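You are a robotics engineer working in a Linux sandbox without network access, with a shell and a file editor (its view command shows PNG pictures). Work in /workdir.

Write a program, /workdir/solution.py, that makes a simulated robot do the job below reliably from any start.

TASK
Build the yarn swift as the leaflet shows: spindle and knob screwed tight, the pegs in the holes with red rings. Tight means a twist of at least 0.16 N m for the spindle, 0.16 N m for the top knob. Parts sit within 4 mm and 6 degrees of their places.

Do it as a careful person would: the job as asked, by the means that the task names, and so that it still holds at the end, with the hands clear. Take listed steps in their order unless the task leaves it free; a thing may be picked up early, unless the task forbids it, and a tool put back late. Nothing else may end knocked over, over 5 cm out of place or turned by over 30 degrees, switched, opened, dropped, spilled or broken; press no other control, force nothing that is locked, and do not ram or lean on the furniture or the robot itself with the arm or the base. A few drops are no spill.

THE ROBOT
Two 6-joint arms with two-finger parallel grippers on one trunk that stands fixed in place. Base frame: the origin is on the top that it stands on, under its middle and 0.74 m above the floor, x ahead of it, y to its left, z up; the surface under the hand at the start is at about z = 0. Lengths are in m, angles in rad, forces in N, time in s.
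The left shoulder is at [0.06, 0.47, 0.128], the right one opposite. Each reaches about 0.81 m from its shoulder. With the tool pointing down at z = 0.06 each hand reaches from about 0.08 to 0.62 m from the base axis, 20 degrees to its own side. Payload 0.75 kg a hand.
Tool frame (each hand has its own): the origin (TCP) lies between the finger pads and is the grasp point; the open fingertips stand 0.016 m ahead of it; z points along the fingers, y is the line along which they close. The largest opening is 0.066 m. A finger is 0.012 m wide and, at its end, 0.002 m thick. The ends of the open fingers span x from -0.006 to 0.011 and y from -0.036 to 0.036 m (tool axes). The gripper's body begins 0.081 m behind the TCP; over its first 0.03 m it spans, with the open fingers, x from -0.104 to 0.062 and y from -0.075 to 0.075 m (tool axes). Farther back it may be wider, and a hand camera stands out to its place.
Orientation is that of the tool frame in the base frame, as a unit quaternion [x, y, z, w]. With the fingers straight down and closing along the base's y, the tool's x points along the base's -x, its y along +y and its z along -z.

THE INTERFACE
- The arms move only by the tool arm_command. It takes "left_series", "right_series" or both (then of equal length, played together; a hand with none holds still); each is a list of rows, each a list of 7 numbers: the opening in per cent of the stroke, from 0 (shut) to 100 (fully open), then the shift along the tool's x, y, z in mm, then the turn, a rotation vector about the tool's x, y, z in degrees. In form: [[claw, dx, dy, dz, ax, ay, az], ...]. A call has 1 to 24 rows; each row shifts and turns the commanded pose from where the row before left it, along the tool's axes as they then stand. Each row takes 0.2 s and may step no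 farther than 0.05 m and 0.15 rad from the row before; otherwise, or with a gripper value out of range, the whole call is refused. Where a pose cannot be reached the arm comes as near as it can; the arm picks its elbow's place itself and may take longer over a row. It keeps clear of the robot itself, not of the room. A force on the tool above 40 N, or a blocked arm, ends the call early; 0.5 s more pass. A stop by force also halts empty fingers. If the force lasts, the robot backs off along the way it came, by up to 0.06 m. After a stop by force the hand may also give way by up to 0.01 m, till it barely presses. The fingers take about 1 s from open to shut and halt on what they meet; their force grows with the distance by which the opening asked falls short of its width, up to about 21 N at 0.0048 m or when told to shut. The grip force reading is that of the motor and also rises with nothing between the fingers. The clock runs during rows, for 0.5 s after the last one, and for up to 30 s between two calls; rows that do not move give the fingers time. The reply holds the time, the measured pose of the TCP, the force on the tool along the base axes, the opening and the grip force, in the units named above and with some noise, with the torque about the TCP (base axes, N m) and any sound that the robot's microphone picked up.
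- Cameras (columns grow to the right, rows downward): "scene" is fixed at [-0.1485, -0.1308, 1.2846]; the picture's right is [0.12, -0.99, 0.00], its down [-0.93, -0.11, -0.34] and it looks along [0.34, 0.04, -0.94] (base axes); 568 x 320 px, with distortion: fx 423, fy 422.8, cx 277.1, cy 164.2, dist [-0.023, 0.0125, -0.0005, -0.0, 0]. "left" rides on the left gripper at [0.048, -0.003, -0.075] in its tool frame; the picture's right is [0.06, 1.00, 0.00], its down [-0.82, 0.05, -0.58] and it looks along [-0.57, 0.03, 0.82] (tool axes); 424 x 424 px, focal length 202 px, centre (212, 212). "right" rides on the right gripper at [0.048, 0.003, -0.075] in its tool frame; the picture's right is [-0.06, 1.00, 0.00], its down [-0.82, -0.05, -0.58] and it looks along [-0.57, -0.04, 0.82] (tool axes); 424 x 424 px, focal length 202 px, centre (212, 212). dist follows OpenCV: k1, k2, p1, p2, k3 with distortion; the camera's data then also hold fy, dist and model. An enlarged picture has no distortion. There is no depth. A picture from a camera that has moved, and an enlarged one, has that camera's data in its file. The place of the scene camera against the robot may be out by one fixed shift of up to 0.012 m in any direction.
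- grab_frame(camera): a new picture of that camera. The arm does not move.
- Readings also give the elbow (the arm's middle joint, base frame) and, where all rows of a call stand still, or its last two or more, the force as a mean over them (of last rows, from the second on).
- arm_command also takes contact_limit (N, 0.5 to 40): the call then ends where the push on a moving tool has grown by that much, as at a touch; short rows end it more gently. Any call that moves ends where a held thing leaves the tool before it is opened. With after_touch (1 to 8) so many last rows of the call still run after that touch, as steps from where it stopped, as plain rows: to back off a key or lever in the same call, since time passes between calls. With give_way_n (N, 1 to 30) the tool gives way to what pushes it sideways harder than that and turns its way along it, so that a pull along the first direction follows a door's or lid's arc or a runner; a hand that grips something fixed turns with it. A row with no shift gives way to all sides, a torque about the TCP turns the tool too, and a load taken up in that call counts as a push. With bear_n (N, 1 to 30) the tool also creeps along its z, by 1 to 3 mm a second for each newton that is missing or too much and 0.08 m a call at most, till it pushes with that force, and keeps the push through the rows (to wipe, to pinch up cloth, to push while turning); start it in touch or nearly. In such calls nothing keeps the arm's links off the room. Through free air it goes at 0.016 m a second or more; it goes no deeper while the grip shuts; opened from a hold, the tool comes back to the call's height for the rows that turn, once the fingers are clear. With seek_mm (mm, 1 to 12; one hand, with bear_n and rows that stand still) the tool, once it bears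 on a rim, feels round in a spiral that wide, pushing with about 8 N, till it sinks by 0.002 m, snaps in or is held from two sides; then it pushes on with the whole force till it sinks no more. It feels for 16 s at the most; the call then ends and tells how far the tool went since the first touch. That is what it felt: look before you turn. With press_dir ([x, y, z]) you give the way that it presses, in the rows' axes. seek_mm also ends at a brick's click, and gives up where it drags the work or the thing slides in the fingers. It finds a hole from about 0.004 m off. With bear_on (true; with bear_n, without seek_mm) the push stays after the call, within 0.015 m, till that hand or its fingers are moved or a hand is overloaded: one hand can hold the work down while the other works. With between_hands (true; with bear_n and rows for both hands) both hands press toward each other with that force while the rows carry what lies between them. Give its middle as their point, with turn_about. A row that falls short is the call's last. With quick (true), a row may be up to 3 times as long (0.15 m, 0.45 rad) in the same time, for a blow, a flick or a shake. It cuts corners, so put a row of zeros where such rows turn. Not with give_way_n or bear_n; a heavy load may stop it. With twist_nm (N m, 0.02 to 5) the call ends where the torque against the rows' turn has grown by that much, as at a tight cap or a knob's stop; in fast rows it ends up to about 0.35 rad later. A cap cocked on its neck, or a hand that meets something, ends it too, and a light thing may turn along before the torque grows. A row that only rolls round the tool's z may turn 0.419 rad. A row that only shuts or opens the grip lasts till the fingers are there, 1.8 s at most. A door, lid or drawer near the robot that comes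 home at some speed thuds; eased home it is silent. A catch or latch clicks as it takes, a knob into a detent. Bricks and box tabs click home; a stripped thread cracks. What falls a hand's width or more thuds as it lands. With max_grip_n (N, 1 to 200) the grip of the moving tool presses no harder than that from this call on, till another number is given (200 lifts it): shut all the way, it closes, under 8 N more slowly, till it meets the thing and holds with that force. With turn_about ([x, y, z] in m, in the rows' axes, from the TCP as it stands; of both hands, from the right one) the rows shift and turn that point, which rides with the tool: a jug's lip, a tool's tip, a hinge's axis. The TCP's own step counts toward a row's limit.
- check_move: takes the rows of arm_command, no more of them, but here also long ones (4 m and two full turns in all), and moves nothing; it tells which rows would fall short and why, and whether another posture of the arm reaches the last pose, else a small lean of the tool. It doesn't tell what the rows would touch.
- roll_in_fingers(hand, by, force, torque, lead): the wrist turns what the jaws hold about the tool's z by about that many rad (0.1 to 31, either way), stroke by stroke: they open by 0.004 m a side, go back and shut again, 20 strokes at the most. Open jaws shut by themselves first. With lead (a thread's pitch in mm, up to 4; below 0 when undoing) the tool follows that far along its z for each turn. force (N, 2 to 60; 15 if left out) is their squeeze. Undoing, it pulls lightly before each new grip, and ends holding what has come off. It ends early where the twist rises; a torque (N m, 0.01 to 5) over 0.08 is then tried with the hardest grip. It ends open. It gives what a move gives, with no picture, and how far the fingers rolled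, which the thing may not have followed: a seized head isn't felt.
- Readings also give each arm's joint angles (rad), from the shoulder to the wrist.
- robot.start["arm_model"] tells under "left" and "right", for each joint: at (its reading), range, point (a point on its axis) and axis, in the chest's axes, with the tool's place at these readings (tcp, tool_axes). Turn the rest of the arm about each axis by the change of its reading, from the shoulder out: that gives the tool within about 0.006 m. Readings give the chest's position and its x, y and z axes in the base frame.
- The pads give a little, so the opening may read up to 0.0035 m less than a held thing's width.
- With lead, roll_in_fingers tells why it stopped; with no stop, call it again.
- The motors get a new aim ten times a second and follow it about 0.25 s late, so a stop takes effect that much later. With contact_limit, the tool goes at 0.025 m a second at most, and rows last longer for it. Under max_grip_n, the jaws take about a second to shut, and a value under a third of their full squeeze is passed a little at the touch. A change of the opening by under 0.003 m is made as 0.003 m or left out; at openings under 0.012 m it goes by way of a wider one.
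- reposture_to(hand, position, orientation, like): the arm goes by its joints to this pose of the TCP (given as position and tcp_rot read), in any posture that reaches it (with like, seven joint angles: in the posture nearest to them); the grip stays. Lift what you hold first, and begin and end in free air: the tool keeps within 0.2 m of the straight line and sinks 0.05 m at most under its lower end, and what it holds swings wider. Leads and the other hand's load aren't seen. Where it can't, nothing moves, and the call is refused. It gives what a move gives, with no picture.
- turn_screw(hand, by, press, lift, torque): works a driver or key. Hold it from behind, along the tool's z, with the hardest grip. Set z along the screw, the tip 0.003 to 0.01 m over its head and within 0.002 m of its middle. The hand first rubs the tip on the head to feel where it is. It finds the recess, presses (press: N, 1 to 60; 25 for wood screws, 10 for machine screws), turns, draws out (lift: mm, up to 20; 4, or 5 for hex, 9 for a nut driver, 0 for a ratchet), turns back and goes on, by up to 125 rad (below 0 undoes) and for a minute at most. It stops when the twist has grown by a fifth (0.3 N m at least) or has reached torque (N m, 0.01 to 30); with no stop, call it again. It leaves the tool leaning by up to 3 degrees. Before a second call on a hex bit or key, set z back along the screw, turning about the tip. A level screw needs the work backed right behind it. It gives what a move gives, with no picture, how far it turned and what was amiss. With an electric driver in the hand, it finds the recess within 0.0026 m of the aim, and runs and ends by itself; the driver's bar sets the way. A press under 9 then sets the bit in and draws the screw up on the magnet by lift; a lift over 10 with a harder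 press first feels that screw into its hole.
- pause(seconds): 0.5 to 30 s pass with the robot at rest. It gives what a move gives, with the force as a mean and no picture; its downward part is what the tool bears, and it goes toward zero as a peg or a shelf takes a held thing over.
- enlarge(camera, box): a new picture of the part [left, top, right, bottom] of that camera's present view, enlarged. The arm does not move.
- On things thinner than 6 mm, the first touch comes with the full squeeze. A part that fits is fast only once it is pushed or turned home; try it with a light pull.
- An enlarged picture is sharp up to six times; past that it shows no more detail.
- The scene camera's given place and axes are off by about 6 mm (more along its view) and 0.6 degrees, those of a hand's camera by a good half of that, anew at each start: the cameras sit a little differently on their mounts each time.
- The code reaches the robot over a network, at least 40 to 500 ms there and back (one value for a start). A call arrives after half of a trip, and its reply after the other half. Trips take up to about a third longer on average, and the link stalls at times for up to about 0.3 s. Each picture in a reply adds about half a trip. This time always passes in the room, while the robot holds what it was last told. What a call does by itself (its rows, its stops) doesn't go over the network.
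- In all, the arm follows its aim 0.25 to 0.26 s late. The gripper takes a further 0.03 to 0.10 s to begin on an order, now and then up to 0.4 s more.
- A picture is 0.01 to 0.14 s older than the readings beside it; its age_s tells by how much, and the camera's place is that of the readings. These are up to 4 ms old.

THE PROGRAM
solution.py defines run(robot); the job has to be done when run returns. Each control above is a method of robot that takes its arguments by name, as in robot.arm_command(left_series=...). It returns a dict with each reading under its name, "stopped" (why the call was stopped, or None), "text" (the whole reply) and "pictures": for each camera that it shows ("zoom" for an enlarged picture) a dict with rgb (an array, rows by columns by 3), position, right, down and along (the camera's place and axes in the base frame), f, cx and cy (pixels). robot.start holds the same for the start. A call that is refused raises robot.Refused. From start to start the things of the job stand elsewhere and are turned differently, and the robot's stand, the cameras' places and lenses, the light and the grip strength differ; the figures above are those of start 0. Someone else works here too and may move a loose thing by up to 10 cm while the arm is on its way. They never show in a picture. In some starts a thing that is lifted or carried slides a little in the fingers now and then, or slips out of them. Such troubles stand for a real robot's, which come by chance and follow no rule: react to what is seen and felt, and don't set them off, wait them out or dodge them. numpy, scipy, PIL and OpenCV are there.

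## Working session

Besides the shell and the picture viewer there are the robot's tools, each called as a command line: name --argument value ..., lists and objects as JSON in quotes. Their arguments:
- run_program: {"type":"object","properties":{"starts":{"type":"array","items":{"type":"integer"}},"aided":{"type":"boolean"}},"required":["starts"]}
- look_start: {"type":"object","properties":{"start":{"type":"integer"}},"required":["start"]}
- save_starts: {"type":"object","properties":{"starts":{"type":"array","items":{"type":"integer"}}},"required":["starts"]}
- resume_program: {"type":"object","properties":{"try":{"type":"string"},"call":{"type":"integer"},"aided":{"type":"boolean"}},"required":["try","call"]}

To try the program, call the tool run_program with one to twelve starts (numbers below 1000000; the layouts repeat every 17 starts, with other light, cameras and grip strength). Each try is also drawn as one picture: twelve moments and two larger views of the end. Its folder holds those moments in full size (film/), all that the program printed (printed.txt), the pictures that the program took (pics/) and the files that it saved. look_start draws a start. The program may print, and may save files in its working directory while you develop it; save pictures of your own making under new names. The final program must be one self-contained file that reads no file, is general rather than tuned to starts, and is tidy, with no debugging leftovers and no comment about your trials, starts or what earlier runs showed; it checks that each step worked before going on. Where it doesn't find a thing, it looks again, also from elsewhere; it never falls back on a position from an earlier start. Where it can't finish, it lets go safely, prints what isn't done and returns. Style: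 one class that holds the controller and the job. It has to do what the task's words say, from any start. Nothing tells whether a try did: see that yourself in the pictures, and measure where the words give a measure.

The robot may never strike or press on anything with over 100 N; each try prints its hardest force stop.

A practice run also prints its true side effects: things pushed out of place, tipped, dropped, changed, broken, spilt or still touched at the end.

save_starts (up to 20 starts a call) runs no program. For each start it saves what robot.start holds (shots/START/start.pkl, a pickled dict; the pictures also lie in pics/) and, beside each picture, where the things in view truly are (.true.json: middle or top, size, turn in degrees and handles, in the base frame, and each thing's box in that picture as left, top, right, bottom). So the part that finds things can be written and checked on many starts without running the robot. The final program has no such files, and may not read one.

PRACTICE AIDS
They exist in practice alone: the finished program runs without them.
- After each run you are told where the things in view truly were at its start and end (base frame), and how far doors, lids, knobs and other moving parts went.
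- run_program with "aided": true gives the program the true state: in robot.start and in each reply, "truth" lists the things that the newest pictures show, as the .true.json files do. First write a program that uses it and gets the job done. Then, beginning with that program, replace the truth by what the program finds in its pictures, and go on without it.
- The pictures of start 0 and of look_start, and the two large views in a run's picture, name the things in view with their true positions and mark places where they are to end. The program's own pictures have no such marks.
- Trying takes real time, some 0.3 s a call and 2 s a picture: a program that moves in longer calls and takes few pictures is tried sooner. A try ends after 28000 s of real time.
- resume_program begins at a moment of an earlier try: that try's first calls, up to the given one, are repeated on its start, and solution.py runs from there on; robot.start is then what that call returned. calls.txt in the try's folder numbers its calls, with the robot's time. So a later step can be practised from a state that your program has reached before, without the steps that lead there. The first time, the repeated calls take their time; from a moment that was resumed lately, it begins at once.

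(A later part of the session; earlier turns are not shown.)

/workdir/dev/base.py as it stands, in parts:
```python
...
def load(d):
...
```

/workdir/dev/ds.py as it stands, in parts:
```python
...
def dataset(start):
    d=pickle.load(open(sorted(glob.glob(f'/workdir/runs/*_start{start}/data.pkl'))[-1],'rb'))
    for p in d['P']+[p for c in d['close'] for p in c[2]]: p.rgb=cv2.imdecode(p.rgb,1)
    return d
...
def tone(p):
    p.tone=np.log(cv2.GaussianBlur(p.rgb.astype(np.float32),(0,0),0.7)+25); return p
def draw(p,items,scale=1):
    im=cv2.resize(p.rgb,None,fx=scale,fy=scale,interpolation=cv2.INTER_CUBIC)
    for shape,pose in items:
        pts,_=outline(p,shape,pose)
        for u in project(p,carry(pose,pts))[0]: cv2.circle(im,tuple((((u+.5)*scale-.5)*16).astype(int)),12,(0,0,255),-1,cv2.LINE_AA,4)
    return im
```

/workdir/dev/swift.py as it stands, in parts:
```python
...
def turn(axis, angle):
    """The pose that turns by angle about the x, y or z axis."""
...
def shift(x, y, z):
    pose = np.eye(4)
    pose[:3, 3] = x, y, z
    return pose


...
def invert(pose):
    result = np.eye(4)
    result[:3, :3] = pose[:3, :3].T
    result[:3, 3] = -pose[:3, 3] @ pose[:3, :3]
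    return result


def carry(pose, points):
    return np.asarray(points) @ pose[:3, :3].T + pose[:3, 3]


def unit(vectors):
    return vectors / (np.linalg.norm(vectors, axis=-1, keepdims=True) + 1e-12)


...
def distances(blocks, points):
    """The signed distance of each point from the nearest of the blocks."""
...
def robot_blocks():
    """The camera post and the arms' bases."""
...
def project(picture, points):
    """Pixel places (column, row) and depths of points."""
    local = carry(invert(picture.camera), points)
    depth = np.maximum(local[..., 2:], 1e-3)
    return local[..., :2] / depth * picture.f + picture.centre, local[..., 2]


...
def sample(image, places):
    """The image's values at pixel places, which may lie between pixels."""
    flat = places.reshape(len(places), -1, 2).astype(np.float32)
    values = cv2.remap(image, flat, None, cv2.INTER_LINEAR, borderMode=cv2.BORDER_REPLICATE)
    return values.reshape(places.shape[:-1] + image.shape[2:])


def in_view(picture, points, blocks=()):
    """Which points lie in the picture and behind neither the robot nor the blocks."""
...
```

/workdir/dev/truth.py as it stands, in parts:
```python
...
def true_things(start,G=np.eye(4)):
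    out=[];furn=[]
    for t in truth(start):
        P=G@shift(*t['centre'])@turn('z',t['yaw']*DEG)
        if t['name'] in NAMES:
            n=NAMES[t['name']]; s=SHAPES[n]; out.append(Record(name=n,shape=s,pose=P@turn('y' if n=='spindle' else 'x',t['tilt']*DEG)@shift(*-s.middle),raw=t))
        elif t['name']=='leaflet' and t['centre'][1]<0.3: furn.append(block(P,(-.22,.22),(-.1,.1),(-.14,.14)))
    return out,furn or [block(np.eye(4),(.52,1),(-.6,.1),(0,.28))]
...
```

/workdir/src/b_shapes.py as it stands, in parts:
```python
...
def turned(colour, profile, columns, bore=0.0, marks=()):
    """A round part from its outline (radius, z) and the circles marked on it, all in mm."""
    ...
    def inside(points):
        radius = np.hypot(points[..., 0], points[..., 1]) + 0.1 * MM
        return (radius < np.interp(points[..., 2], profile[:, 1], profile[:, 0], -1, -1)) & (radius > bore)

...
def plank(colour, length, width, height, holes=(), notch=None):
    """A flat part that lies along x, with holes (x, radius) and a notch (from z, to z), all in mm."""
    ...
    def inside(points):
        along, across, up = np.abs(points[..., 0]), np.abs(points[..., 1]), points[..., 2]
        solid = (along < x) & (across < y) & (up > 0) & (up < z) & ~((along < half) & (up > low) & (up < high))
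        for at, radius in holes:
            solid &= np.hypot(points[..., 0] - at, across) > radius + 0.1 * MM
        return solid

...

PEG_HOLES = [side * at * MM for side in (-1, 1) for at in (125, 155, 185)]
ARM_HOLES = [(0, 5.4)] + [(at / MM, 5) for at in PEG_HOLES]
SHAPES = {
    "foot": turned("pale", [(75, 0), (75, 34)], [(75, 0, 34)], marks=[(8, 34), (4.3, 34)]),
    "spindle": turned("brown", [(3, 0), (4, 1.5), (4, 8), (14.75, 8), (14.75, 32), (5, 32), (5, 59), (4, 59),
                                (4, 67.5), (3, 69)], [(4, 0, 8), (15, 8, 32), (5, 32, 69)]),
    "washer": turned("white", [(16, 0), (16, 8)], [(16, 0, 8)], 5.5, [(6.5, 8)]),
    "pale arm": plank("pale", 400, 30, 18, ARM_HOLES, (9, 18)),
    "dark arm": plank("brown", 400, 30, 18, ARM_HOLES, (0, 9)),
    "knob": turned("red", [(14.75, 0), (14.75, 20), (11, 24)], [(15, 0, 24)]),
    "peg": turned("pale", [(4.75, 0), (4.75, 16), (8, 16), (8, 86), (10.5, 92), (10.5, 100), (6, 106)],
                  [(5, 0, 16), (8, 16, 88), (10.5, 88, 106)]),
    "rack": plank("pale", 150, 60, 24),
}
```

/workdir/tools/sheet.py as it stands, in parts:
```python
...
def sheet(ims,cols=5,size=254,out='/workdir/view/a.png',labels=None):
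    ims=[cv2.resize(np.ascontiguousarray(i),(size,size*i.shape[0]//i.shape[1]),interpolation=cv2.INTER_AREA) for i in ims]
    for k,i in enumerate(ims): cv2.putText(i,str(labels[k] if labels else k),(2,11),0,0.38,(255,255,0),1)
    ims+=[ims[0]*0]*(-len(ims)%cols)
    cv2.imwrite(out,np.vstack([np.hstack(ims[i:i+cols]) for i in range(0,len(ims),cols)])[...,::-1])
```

```bash
cd /workdir; python - <<'E'
s=open('src/b_shapes.py').read()
a=s.index('SHAPES = {')
s=s[:a]+'''SHAPES = {
    "foot": turned("pale", [(75, 0), (75, 27), (67, 34)], [(75, 0, 34)], marks=[(8, 34), (4, 34)]),
    "spindle": turned("brown", [(3, 0), (4, 1.5), (4, 10.5), (14.5, 10.5), (14.5, 31), (5, 31), (5, 59.5), (4, 59.5),
                                (4, 67.5), (3, 69)], [(4, 0, 10), (15, 10, 32), (5, 32, 69)]),
    "washer": turned("white", [(16, 0.8), (16, 6.8), (15, 8)], [(16, 0, 8)], 5.5, [(5.5, 7), (6, 8)]),
    "pale arm": plank("pale", 400, 30, 18, ARM_HOLES, (9, 18)),
    "dark arm": plank("brown", 400, 30, 18, ARM_HOLES, (0, 9)),
    "knob": turned("red", [(14.3, 0), (14.7, 17.5), (11.75, 24)], [(15, 0, 24)]),
    "peg": turned("pale", [(4.75, 0), (4.75, 16), (8, 16), (8, 88), (10.4, 93.7), (10.4, 100), (6, 106)],
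                  [(5, 0, 16), (8, 16, 88), (10.5, 88, 106)]),
    "rack": plank("pale", 150, 60, 24),
}
'''
open('src/b_shapes.py','w').write(s)
E
cat > /tmp/t2.py <<'E'
from dev.ds import *
def crop(p,X,r):
    u,z=project(p,X); w=r*p.f/z; k=212/w; M=np.array([[k,0,212-k*u[0]],[0,k,212-k*u[1]]]); q=Record(**vars(p)); q.rgb=cv2.warpAffine(p.rgb,M,(424,424),flags=cv2.INTER_CUBIC); q.f=p.f*k; q.centre=M@np.r_[p.centre,1]; return q
ims=[];H=[]
for st in (32,19,22,26):
    d=dataset(st);T,_=true_things(st,d['G'])
    for name,pose,pics in d['close']:
        s=SHAPES[name]; pics=[tone(p) for p in pics]; sp=[.005,.005,.003,.01,.01,.05]
        if name=='spindle' and len(ims)<4:
            pose=[t.pose for t in T if t.name==name][0]
            c=[pose@shift(*s.middle)@turn('x',a)@shift(*-s.middle) for a in (0,np.pi)]
            f,q=max((fit(pics,s,shift(*o)@c1,sp) for c1 in c for o in [(0,0,0),(.004,0,0),(-.004,0,0),(0,.004,0),(0,-.004,0)]),key=lambda r:r[1])
            ims+=[draw(crop(p,carry(f,s.middle),.04),[(s,f)]) for p in pics]
        if name=='pale arm':
            f,q=fit(pics,s,pose,sp)
            for p in d['P']+pics:
                for x in(-.155,.155):
                    X=carry(f,[x,0,.018])
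                    if in_view(p,X[None])[0]: H.append((project(p,X)[1]/p.f/unit(p.camera[:3,3]-X)[2]**2,draw(crop(p,X,.045),[(s,f)])))
H.sort(key=lambda a:a[0]); sheet(ims+[h[1] for h in H[:4]],4,400)
E
tools/py /tmp/t2.py
```

```text
(no output)
```

View /workdir/view/a.png

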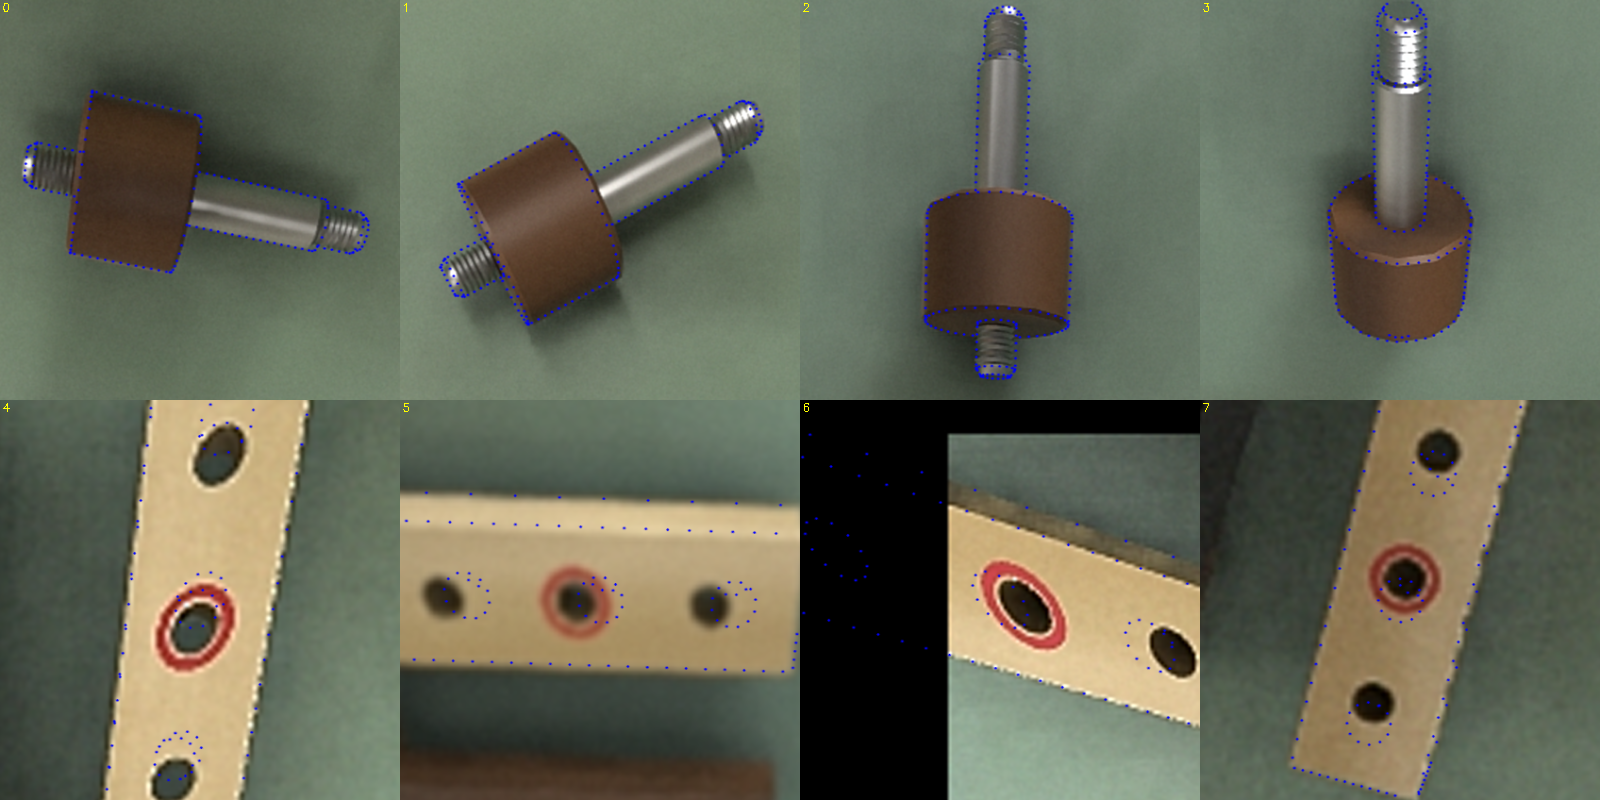

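```bash
cd /workdir; sed -i 's/(125, 155, 185)/(120, 150, 180)/; s/(4, 10.5), (14.5, 10.5), (14.5, 31), (5, 31), (5, 59.5), (4, 59.5)/(4, 10.3), (14.5, 10.3), (14.5, 31.5), (5, 31.5), (5, 59), (4, 59)/' src/b_shapes.py
cat > /tmp/t4.py <<'E'
from dev.ds import *
# fitted reference poses for every thing, from all pictures
out={}
for st in STARTS:
    d=dataset(st);T,F=true_things(st,d['G']); P=[tone(p) for p in d['P']]
    sp=[.005,.005,.003,.01,.01,.05]; ft=[t for t in T if t.name=='foot'][0]; s=ft.shape
    f,q=max((fit(P,s,shift(*o)@ft.pose,sp) for o in [(0,0,0),(.005,0,0),(-.005,0,0),(0,.005,0),(0,-.005,0)]),key=lambda r:r[1]); o=(f-ft.pose)[:3,3]; line=[]
    for t in T:
        s=t.shape; pics=[p for p in P if in_view(p,carry(t.pose,s.middle)[None])[0] and project(p,carry(t.pose,s.middle))[1]<.42]
        c=[shift(*o)@t.pose@shift(*s.middle)@turn('x',a)@shift(*-s.middle) for a in ((0,np.pi) if t.name=='spindle' else (0,-2*t.raw['tilt']*DEG) if t.raw['tilt']>5 else (0,))]
        f,q=max((fit(pics,s,shift(*o2)@c1,sp if t.raw['tilt']<1 else [.005,.005,.005,.1,.1,.05]) for c1 in c for o2 in [(0,0,0),(.004,0,0),(-.004,0,0),(0,.004,0),(0,-.004,0)]),key=lambda r:r[1])
        t.pose=f; t.q=q; line.append(f'{t.name[:4]}:{len(pics)}:{q:.2f}')
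    print(st,' '.join(line),flush=True); out[st]=[(t.name,t.pose,t.q) for t in T]
pickle.dump(out,open('dev/ref.pkl','wb'))
E
time tools/py /tmp/t4.py
```

```text
18 foot:13:0.48 wash:4:0.72 pale:12:0.57 dark:9:0.62 peg:11:0.52 peg:15:0.53 peg:7:0.59 peg:5:0.58 spin:12:0.56 knob:6:0.48 rack:13:0.63 rack:8:0.61
19 foot:9:0.57 wash:14:0.39 pale:18:0.69 dark:10:0.72 peg:12:0.59 peg:14:0.66 peg:8:0.67 peg:7:0.69 spin:12:0.62 knob:5:0.63 rack:15:0.73 rack:9:0.77
21 foot:5:0.55 wash:17:0.33 pale:16:0.66 dark:13:0.67 peg:4:0.64 peg:7:0.62 peg:6:0.66 peg:5:0.67 spin:13:0.59 knob:2:0.55 rack:6:0.67 rack:8:0.74
22 foot:13:0.57 wash:11:0.68 pale:9:0.73 dark:11:0.74 peg:12:0.60 peg:17:0.65 peg:10:0.64 peg:6:0.65 spin:9:0.63 knob:4:0.57 rack:16:0.74 rack:10:0.74
24 foot:7:0.53 wash:7:0.75 pale:14:0.69 dark:10:0.67 peg:12:0.69 peg:12:0.62 peg:8:0.49 peg:6:0.60 spin:14:0.62 knob:7:0.60 rack:14:0.73 rack:10:0.72
26 foot:5:0.54 wash:3:0.50 pale:15:0.67 dark:14:0.67 peg:7:0.58 peg:8:0.58 peg:2:0.71 peg:4:0.68 spin:11:0.60 knob:7:0.60 rack:9:0.65 rack:3:0.70
27 foot:8:0.58 wash:10:0.73 pale:18:0.70 dark:18:0.72 peg:10:0.61 peg:11:0.60 peg:7:0.67 peg:5:0.66 spin:6:0.25 knob:2:0.56 rack:11:0.72 rack:7:0.69
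28 foot:11:0.57 wash:8:0.64 pale:12:0.70 dark:12:0.73 peg:7:0.58 peg:8:0.64 peg:13:0.61 peg:9:0.62 spin:9:0.59 knob:8:0.63 rack:10:0.76 rack:8:0.71
30 foot:9:0.56 wash:7:0.64 pale:11:0.67 dark:9:0.70 peg:13:0.60 peg:13:0.58 peg:6:0.67 peg:4:0.62 spin:11:0.27 knob:3:0.57 rack:14:0.68 rack:6:0.74
31 foot:10:0.47 wash:5:0.66 pale:15:0.55 dark:13:0.64 peg:13:0.49 peg:14:0.47 peg:7:0.50 peg:8:0.59 spin:9:0.54 knob:3:0.43 rack:16:0.61 rack:10:0.67
32 foot:8:0.55 wash:11:0.64 pale:10:0.63 dark:9:0.64 peg:9:0.47 peg:11:0.49 peg:7:0.62 peg:5:0.64 spin:13:0.55 knob:4:0.55 rack:6:0.76
33 foot:10:0.55 wash:7:0.69 pale:16:0.60 dark:18:0.63 peg:11:0.53 peg:12:0.60 peg:7:0.64 peg:6:0.63 spin:6:0.61 knob:5:0.57 rack:13:0.71 rack:9:0.70
real	3m12.793s
user	3m12.415s
sys	0m0.270s
```

```bash
cd /workdir; cat > /tmp/t5.py <<'E'
from dev.ds import *
ref=pickle.load(open('dev/ref.pkl','rb')); rng=np.random.default_rng(0)
im=np.full((900,1800,3),255,np.uint8); col={'table':(0,160,0),'pale':(255,160,0),'brown':(90,40,0),'red':(255,0,0),'white':(0,0,255),'robot':(0,0,0),'leaf':(200,0,200),'steel':(0,200,200)}
pts=[]
for st in STARTS:
    d=dataset(st);T=[Record(name=n,pose=p,q=q,shape=SHAPES[n]) for n,p,q in ref[st]]; _,F=true_things(st,d['G'])
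    for hand in SIDES:
        P=[p for p in d['P'] if p.hand==hand]; S={k:[] for k in col}
        for p in P:
            L=np.log(cv2.GaussianBlur(p.rgb.astype(np.float32),(0,0),0.7)+4)
            def add(k,X,bl):
                X=X[in_view(p,X,bl)&(project(p,X)[1]<.45)]
                if len(X): S[k].append(sample(L,project(p,X)[0]))
            allb=[b for t in T for b in t.shape.blocks(t.pose)]+robot_blocks()+F
            X=np.c_[rng.uniform(.1,.5,60),rng.uniform(-.5,.3,60),np.zeros(60)]; X=X[distances(allb,X)>.006]; add('table',X,allb)
            S['robot'].append(L[rng.integers(380,410,3),rng.integers(5,40,3)])
            for t in T:
                if t.q<.42: continue
                bl=[b for u in T if u is not t for b in u.shape.blocks(u.pose)]+robot_blocks()
                X={'foot':[[.04,0,.03],[-.04,0.02,.03]],'washer':[[.011,0,.007],[0,.011,.007],[-.011,0,.007],[0,-.011,.007]],'pale arm':[[.06,0,.01],[-.09,0,.01]],'dark arm':[[.06,0,.01],[-.09,0,.01],[.1,0,.01]],'peg':[[0,0,.06],[0,0,.097]],'spindle':[[0,0,.02],[0.005,0,.018]],'knob':[[0,0,.012],[0,.004,.018]],'rack':[[.02,0.015,.015]]}[t.name]
                add(t.shape.colour,carry(t.pose,X),bl)
                if t.name=='spindle': add('steel',carry(t.pose,[[0,0,.055]]),bl)
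        S={k:np.vstack(v) for k,v in S.items() if v}; tab=np.median(S['table'],0); print(st,hand,np.exp(tab).round(),(tab-tab[1])[[0,2]],end=' | ')
        for k,v in S.items():
            v=v-tab
            for a in v[:150]: pts.append((k,a))
rng.shuffle(pts)
for k,a in pts:
    rg,bg,l=a[0]-a[1],a[2]-a[1],a[1]
    cv2.circle(im,(int(150+rg*400),int(300-bg*600)),1,col[k],-1); cv2.circle(im,(int(1050+rg*400),int(200-l*250)),1,col[k],-1)
for x in np.arange(-.2,1.8,.2):
    for o in(150,1050): cv2.putText(im,'%.1f'%x,(int(o+x*400)-10,890),0,.4,(0,0,0)); cv2.line(im,(int(o+x*400),0),(int(o+x*400),875),(225,225,225))
for y in np.arange(-.8,.5,.2): cv2.putText(im,'%.1f'%y,(5,int(300-y*600)),0,.4,(0,0,0))
for y in np.arange(-2.5,.8,.5): cv2.putText(im,'%.1f'%y,(905,int(200-y*250)),0,.4,(0,0,0))
cv2.imwrite('view/a.png',im[...,::-1])
E
tools/py /tmp/t5.py
```

```text
18 right [115. 133. 109.] [-0.14 -0.2 ] | 18 left [134. 145. 118.] [-0.07 -0.21] | 19 right [ 91. 106.  91.] [-0.15 -0.14] | 19 left [108. 123. 106.] [-0.13 -0.15] | 21 right [74. 81. 64.] [-0.09 -0.23] | 21 left [109. 124. 106.] [-0.14 -0.16] | 22 right [100. 106.  89.] [-0.06 -0.18] | 22 left [117. 132. 111.] [-0.12 -0.17] | 24 right [145. 160. 138.] [-0.1  -0.15] | 24 left [148. 167. 144.] [-0.12 -0.15] | 26 right [117. 135. 114.] [-0.14 -0.17] | 26 left [105. 124. 107.] [-0.16 -0.15] | 27 right [ 94. 102.  84.] [-0.08 -0.2 ] | 27 left [101. 118.  99.] [-0.15 -0.17] | 28 right [111. 126. 102.] [-0.13 -0.21] | 28 left [110. 129. 107.] [-0.16 -0.19] | 30 right [103. 111.  87.] [-0.07 -0.24] | 30 left [108. 122. 105.] [-0.12 -0.15] | 31 right [105. 111.  88.] [-0.06 -0.23] | 31 left [120. 131. 110.] [-0.09 -0.18] | 32 right [107. 121. 101.] [-0.13 -0.18] | 32 left [129. 144. 120.] [-0.11 -0.18] | 33 right [117.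 122.  97.] [-0.04 -0.23] | 33 left [120. 131. 104.] [-0.08 -0.23] | 
```

View /workdir/view/a.png

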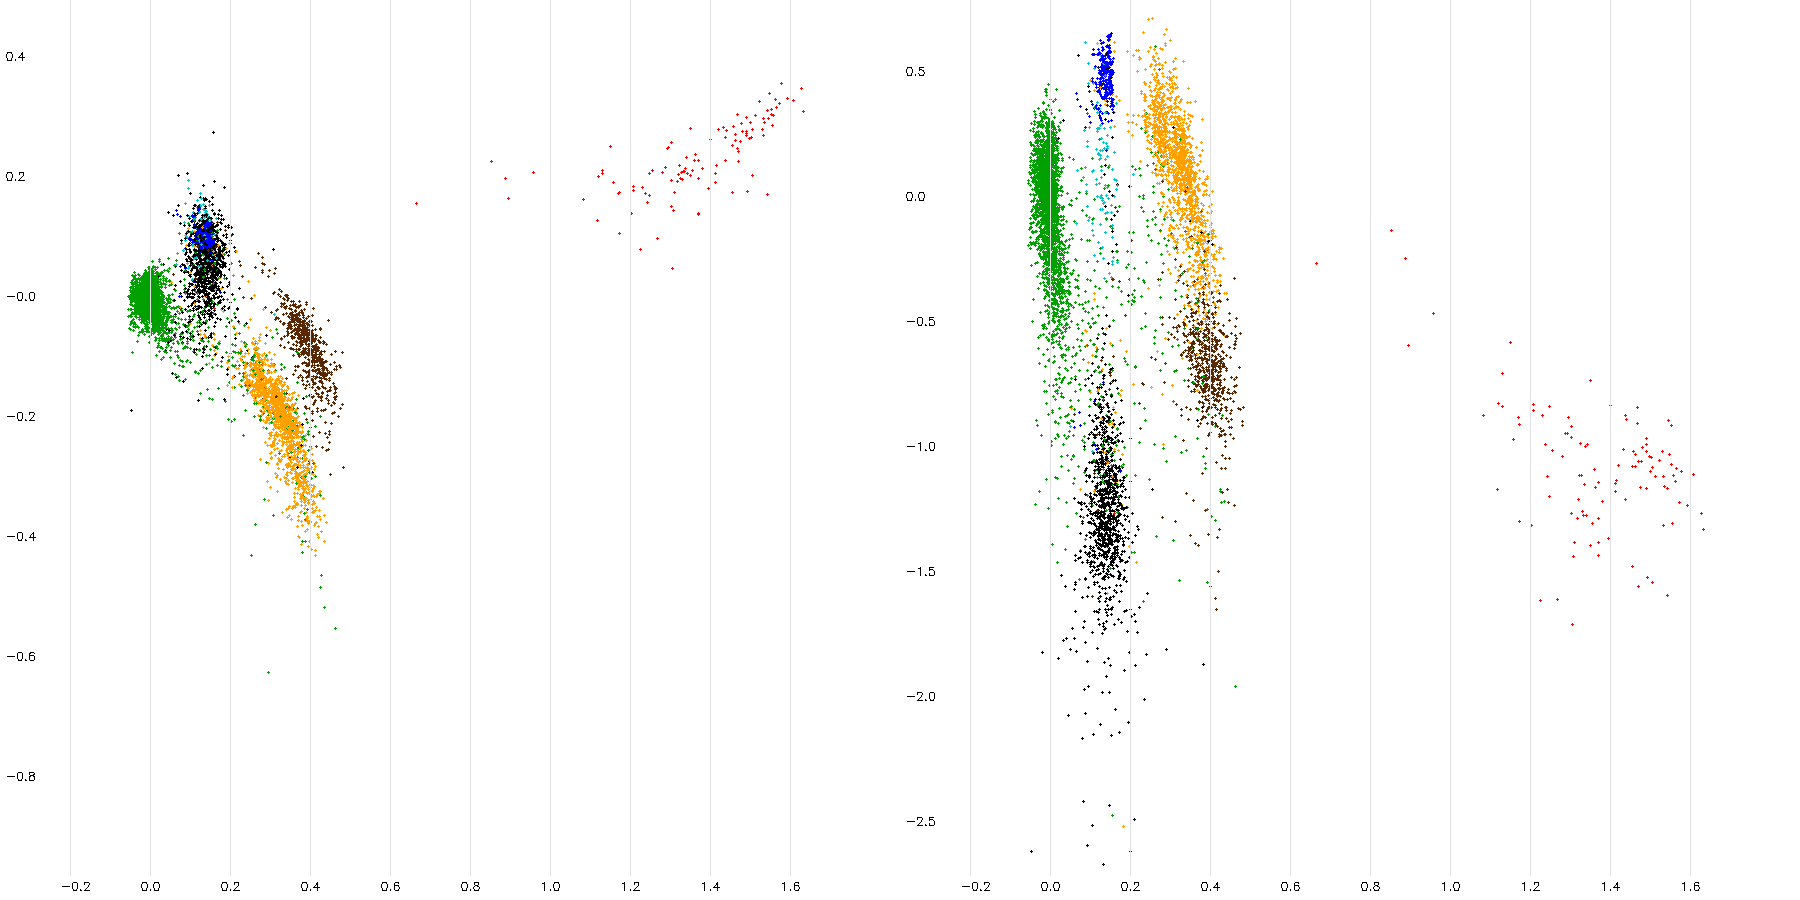

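```bash
cd /workdir; python - <<'E'
s=open('src/b_shapes.py').read()
a=s.index('SHAPES = {')
s+='''

def resting(name, height, tilt=0.0):
    """The part's pose with its middle at this height (mm) over the origin, tipped by tilt (degrees) about x."""
    return shift(0, 0, height * MM) @ turn("x", tilt * DEG) @ shift(*-SHAPES[name].middle)


ARM_RESTS = [(21, 0), (9, 0), (27, 90), (27, -90), (15, 90), (15, -90), (18, 30), (18, -30), (21, 180), (9, 180)]
RESTS = {name: [resting(name, *rest) for rest in rests] for name, rests in {
    "foot": [(17, 0)], "rack": [(12, 0)], "pale arm": ARM_RESTS, "dark arm": ARM_RESTS,
    "peg": [(61, 0), (9, 88)], "spindle": [(14.5, 90), (12, 104), (18, 76)],
    "knob": [(12, 0), (12, 180), (14.5, 90)], "washer": [(4, 0)]}.items()}
'''
open('src/b_shapes.py','w').write(s)
E
cat > src/c_y.py <<'E'


COLOURS = ("unknown", "table", "grey", "white", "pale", "brown", "red")
CELL = 4 * MM
LEVELS = np.array([4, 9, 15, 21, 27, 36, 48, 62, 78, 96]) * MM


def table_tone(pictures):
    """The table's colour in the pictures of one camera."""
    spots = np.array(list(itertools.product(np.linspace(0.1, 0.45, 15), np.linspace(-0.55, 0.3, 30), [0])))
    tones = [sample(item.tone, project(item, spots[in_view(item, spots)])[0]) for item in pictures
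             if in_view(item, spots).any()]
    tones = np.vstack(tones)
    redness = tones[:, 0] - tones[:, 1]
    return np.median(tones[redness < np.quantile(redness, 0.2) + 0.06], 0)


def colours(picture):
    """For each pixel its index in COLOURS."""
    tone = np.log(np.exp(picture.tone) - 21) - np.log(np.exp(picture.table) - 21)
    light, red, blue = tone[..., 1], tone[..., 0] - tone[..., 1], tone[..., 2] - tone[..., 1]
    rules = {"red": red > 0.65, "brown": (red > 0.25) & (blue + 1.5 * red > 0.39), "pale": (red > 0.2) & (blue < -0.03),
             "unknown": light < np.where(red < 0.06, -1.1, -0.55), "table": red < 0.07, "white": light > -0.1}
    return np.select(list(rules.values()), [COLOURS.index(name) for name in rules], COLOURS.index("grey"))


def vote(pictures, low, high):
    """For a grid of points over the table: how often the pictures show each colour there."""
    axes = [np.arange(a, b, CELL) for a, b in zip(low, high)] + [LEVELS]
    points = np.stack(np.meshgrid(*axes, indexing="ij"), -1)
    votes = np.zeros((points.size // 3, len(COLOURS)), np.float32)
    for picture in pictures:
        places, depth = project(picture, points.reshape(-1, 3))
        seen = np.flatnonzero((np.abs(places - len(picture.rgb) / 2).max(1) < len(picture.rgb) / 2 - 1) & (depth < 0.7))
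        across, down = np.rint(places[seen]).astype(int).T
        votes[seen, colours(picture)[down, across]] += np.minimum(1, (0.3 / depth[seen])**2)
    return Record(low=np.array(low), votes=votes.reshape(points.shape[:3] + (-1,)))


def template(shape, rest):
    """Points inside the resting part and points close round it."""
    corners = carry(rest, shape.skin)
    spots = [np.arange(a - 10 * MM, b + 10 * MM, 2 * MM) for a, b in zip(corners.min(0)[:2], corners.max(0)[:2])]
    points = np.stack(np.meshgrid(*spots, LEVELS, indexing="ij"), -1)
    solid = shape.inside(carry(invert(rest), points)).astype(np.uint8)
    near, far = (cv2.dilate(solid, cv2.getStructuringElement(cv2.MORPH_ELLIPSE, (size, size))) for size in (5, 9))
    chosen = (points[solid > 0], points[far > near])
    return [item[np.random.default_rng(0).permutation(len(item))[:120]] for item in chosen]


def candidates(grid, name):
    """Poses where the votes look like the resting part, as (score, pose), the best first."""
    shape, votes = SHAPES[name], grid.votes
    own, table = votes[..., COLOURS.index(shape.colour)], votes[..., COLOURS.index("table")]
    rest_of = votes[..., 2:].sum(-1) - own
    share = own / (own + table + 0.3 * rest_of + 0.3)
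    evidence = 0.7 * share + 0.3 * (own + rest_of) / (own + rest_of + table + 0.3)
    found = []
    for rest in RESTS[name]:
        inner, outer = template(shape, rest)
        core = np.median(inner, 0)
        seeds = np.argwhere(share[:, :, np.abs(LEVELS - core[2]).argmin()] > 0.4)
        seeds = seeds[np.random.default_rng(0).permutation(len(seeds))[:3000]]
        upright = shape.round and abs(rest[2, 2]) > 0.99
        yaws = [0] if upright else np.arange(0, (2 if shape.round else 1) * np.pi, min(0.2, 6 * MM / shape.size))
        scores = np.zeros((len(yaws), len(seeds)))
        for index, yaw in enumerate(yaws):
            for points, weight in ((inner, 1), (outer, -0.7)):
                cells = np.rint(carry(turn("z", yaw), points - core)[:, :2] / CELL).astype(int) + seeds[:, None]
                cells = np.clip(cells, 0, np.array(share.shape[:2]) - 1)
                scores[index] += weight * evidence[cells[..., 0], cells[..., 1], LEVELS.searchsorted(points[:, 2])].mean(1)
        for _ in range(12 if len(seeds) else 0):
            index, seed = np.unravel_index(scores.argmax(), scores.shape)
            pose = shift(*grid.low + seeds[seed] * CELL, 0) @ turn("z", yaws[index]) @ shift(*-core[:2], 0) @ rest
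            found.append((scores[index, seed], pose))
            alike = np.cos((yaws - yaws[index]) * (1 if shape.round else 2)) > 0.9 if not upright else [True]
            scores[np.ix_(alike, np.linalg.norm(seeds - seeds[seed], axis=1) * CELL < 0.012 + 0.2 * shape.size)] = 0
    return sorted((item for item in found if item[0] > 0.15), key=lambda item: -item[0])
E
cat > /tmp/t6.py <<'E'
from dev.ds import *
import time
ref=pickle.load(open('dev/ref.pkl','rb'))
for st in map(int,sys.argv[1:]):
    d=dataset(st); P=[tone(p) for p in d['P']]
    for h in SIDES:
        tt=table_tone([p for p in P if p.hand==h])
        for p in P:
            if p.hand==h: p.table=tt
    t=time.time(); g=vote(P,(-.02,-.68),(.66,.48)); line=f'{st} vote {time.time()-t:.1f}'
    for n in RESTS:
        t=time.time(); C=candidates(g,n); s=SHAPES[n]; R=[r[1] for r in ref[st] if r[0]==n]
        e=[min(np.linalg.norm(carry(p,s.middle)-carry(r,s.middle)) for r in R) for _,p in C]
        ok=[(round(float(c[0]),2),int(x*1000)) for c,x in zip(C,e) if x<.015][:len(R)]; bad=[round(float(c[0]),2) for c,x in zip(C,e) if x>.03+s.size*.4][:1]
        line+=f' | {n} {time.time()-t:.1f}s {ok} bad{bad}'
    print(line.replace(', ',','),flush=True)
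pal=np.array([[0,0,0],[0,140,0],[120,120,120],[255,255,255],[255,200,90],[110,60,20],[255,0,0]],np.uint8)
sheet([x for p in P[3:27:2] for x in (p.rgb,pal[colours(p)])],6,250)
E
(tools/py /tmp/t6.py 18 19 21 22 24 26 > /tmp/o1.txt 2>&1 &  sleep 1; tools/py /tmp/t6.py 27 28 30 32 33 31 > /tmp/o2.txt 2>&1; wait); cat /tmp/o1.txt /tmp/o2.txt
```

```text
18 vote 2.6 | foot 0.1s [(0.72,2)] bad[0.42] | rack 1.9s [(0.73,1),(0.67,12)] bad[0.7] | pale arm 38.3s [(0.59,12)] bad[0.48] | dark arm 14.7s [(0.61,6)] bad[0.51] | peg 1.6s [(0.38,3),(0.37,5)] bad[0.69] | spindle 1.5s [(0.71,4)] bad[0.56] | knob 0.1s [(0.76,1)] bad[0.41] | washer 0.1s [(0.85,1)] bad[0.63]
19 vote 2.1 | foot 0.1s [(0.7,1)] bad[0.46] | rack 1.3s [(0.72,2),(0.64,2)] bad[0.65] | pale arm 40.7s [(0.69,5)] bad[0.52] | dark arm 20.9s [(0.56,13)] bad[0.39] | peg 1.8s [] bad[0.68] | spindle 1.8s [(0.76,1)] bad[0.57] | knob 0.1s [(0.7,2)] bad[0.39] | washer 0.1s [(0.44,6)] bad[0.53]
21 vote 2.3 | foot 0.1s [(0.58,3)] bad[0.46] | rack 1.5s [(0.62,6),(0.6,1)] bad[0.65] | pale arm 41.4s [(0.67,2)] bad[0.55] | dark arm 26.6s [(0.67,2)] bad[0.51] | peg 2.0s [(0.38,5)] bad[0.7] | spindle 2.6s [(0.73,3)] bad[0.59] | knob 0.1s [(0.64,1)] bad[0.44] | washer 0.1s [] bad[0.56]
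22 vote 2.4 | foot 0.1s [(0.68,2)] bad[0.43] | rack 1.5s [(0.69,3),(0.68,6)] bad[0.61] | pale arm 34.4s [(0.53,12)] bad[0.5] | dark arm 18.9s [(0.52,13)] bad[0.38] | peg 1.9s [(0.38,7)] bad[0.66] | spindle 2.8s [(0.71,3)] bad[0.52] | knob 0.1s [(0.7,2)] bad[0.39] | washer 0.1s [(0.84,2)] bad[0.42]
24 vote 3.0 | foot 0.1s [(0.7,1)] bad[0.42] | rack 1.6s [(0.78,4),(0.77,4)] bad[0.65] | pale arm 40.5s [(0.62,10)] bad[0.46] | dark arm 14.7s [(0.65,4)] bad[0.51] | peg 2.0s [(0.38,2)] bad[0.62] | spindle 1.3s [(0.71,4)] bad[0.6] | knob 0.1s [(0.79,4)] bad[0.45] | washer 0.0s [(0.67,5)] bad[0.63]
26 vote 2.0 | foot 0.1s [(0.65,2)] bad[0.46] | rack 1.3s [(0.66,12),(0.57,14)] bad[0.66] | pale arm 42.4s [(0.72,2)] bad[0.54] | dark arm 20.4s [(0.79,2)] bad[0.6] | peg 2.0s [(0.38,2),(0.36,2),(0.35,10)] bad[0.62] | spindle 2.2s [(0.7,4)] bad[0.62] | knob 0.1s [(0.77,4)] bad[0.47] | washer 0.1s [(0.73,4)] bad[0.56]
27 vote 2.5 | foot 0.1s [(0.59,9)] bad[0.44] | rack 1.6s [(0.7,4),(0.69,9)] bad[0.66] | pale arm 41.1s [(0.72,1)] bad[0.54] | dark arm 21.7s [(0.72,1)] bad[0.56] | peg 2.4s [] bad[0.58] | spindle 2.1s [(0.68,6)] bad[0.6] | knob 0.1s [(0.58,2)] bad[0.48] | washer 0.1s [(0.52,6)] bad[0.58]
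28 vote 3.3 | foot 0.1s [(0.67,3)] bad[0.42] | rack 1.4s [(0.71,1),(0.65,2)] bad[0.66] | pale arm 41.1s [(0.58,3)] bad[0.51] | dark arm 25.0s [(0.55,11)] bad[0.38] | peg 2.2s [(0.42,11)] bad[0.62] | spindle 3.0s [(0.66,4)] bad[0.59] | knob 0.1s [(0.78,2)] bad[0.39] | washer 0.1s [(0.65,5)] bad[0.52]
30 vote 2.3 | foot 0.1s [(0.69,5)] bad[0.45] | rack 2.1s [(0.71,2),(0.69,10)] bad[0.66] | pale arm 43.4s [(0.59,14)] bad[0.46] | dark arm 19.2s [(0.57,4)] bad[0.48] | peg 1.5s [(0.39,11)] bad[0.63] | spindle 1.9s [(0.66,11)] bad[0.56] | knob 0.1s [(0.69,3)] bad[0.53] | washer 0.1s [(0.81,3)] bad[0.57]
32 vote 2.5 | foot 0.1s [(0.67,3)] bad[0.41] | rack 1.8s [(0.71,9)] bad[0.69] | pale arm 38.3s [(0.52,12)] bad[0.45] | dark arm 23.7s [(0.55,13)] bad[0.49] | peg 1.7s [(0.39,10),(0.37,4),(0.36,1)] bad[0.62] | spindle 2.2s [(0.71,1)] bad[0.57] | knob 0.2s [(0.67,7)] bad[0.52] | washer 0.1s [(0.7,5)] bad[0.6]
33 vote 2.9 | foot 0.1s [(0.69,1)] bad[0.43] | rack 1.2s [(0.73,2),(0.67,6)] bad[0.67] | pale arm 32.6s [(0.63,14)] bad[0.5] | dark arm 15.0s [(0.68,3)] bad[0.52] | peg 2.2s [] bad[0.59] | spindle 1.3s [(0.67,11)] bad[0.59] | knob 0.1s [(0.75,3)] bad[0.44] | washer 0.0s [(0.77,2)] bad[0.63]
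31 vote 1.9 | foot 0.1s [(0.7,2)] bad[0.44] | rack 1.1s [(0.72,5),(0.72,3)] bad[0.72] | pale arm 31.4s [(0.66,3)] bad[0.55] | dark arm 16.3s [(0.66,11)] bad[0.49] | peg 2.0s [] bad[0.59] | spindle 1.6s [(0.73,4)] bad[0.62] | knob 0.0s [(0.63,2)] bad[0.18] | washer 0.1s [(0.66,6)] bad[0.63]
```

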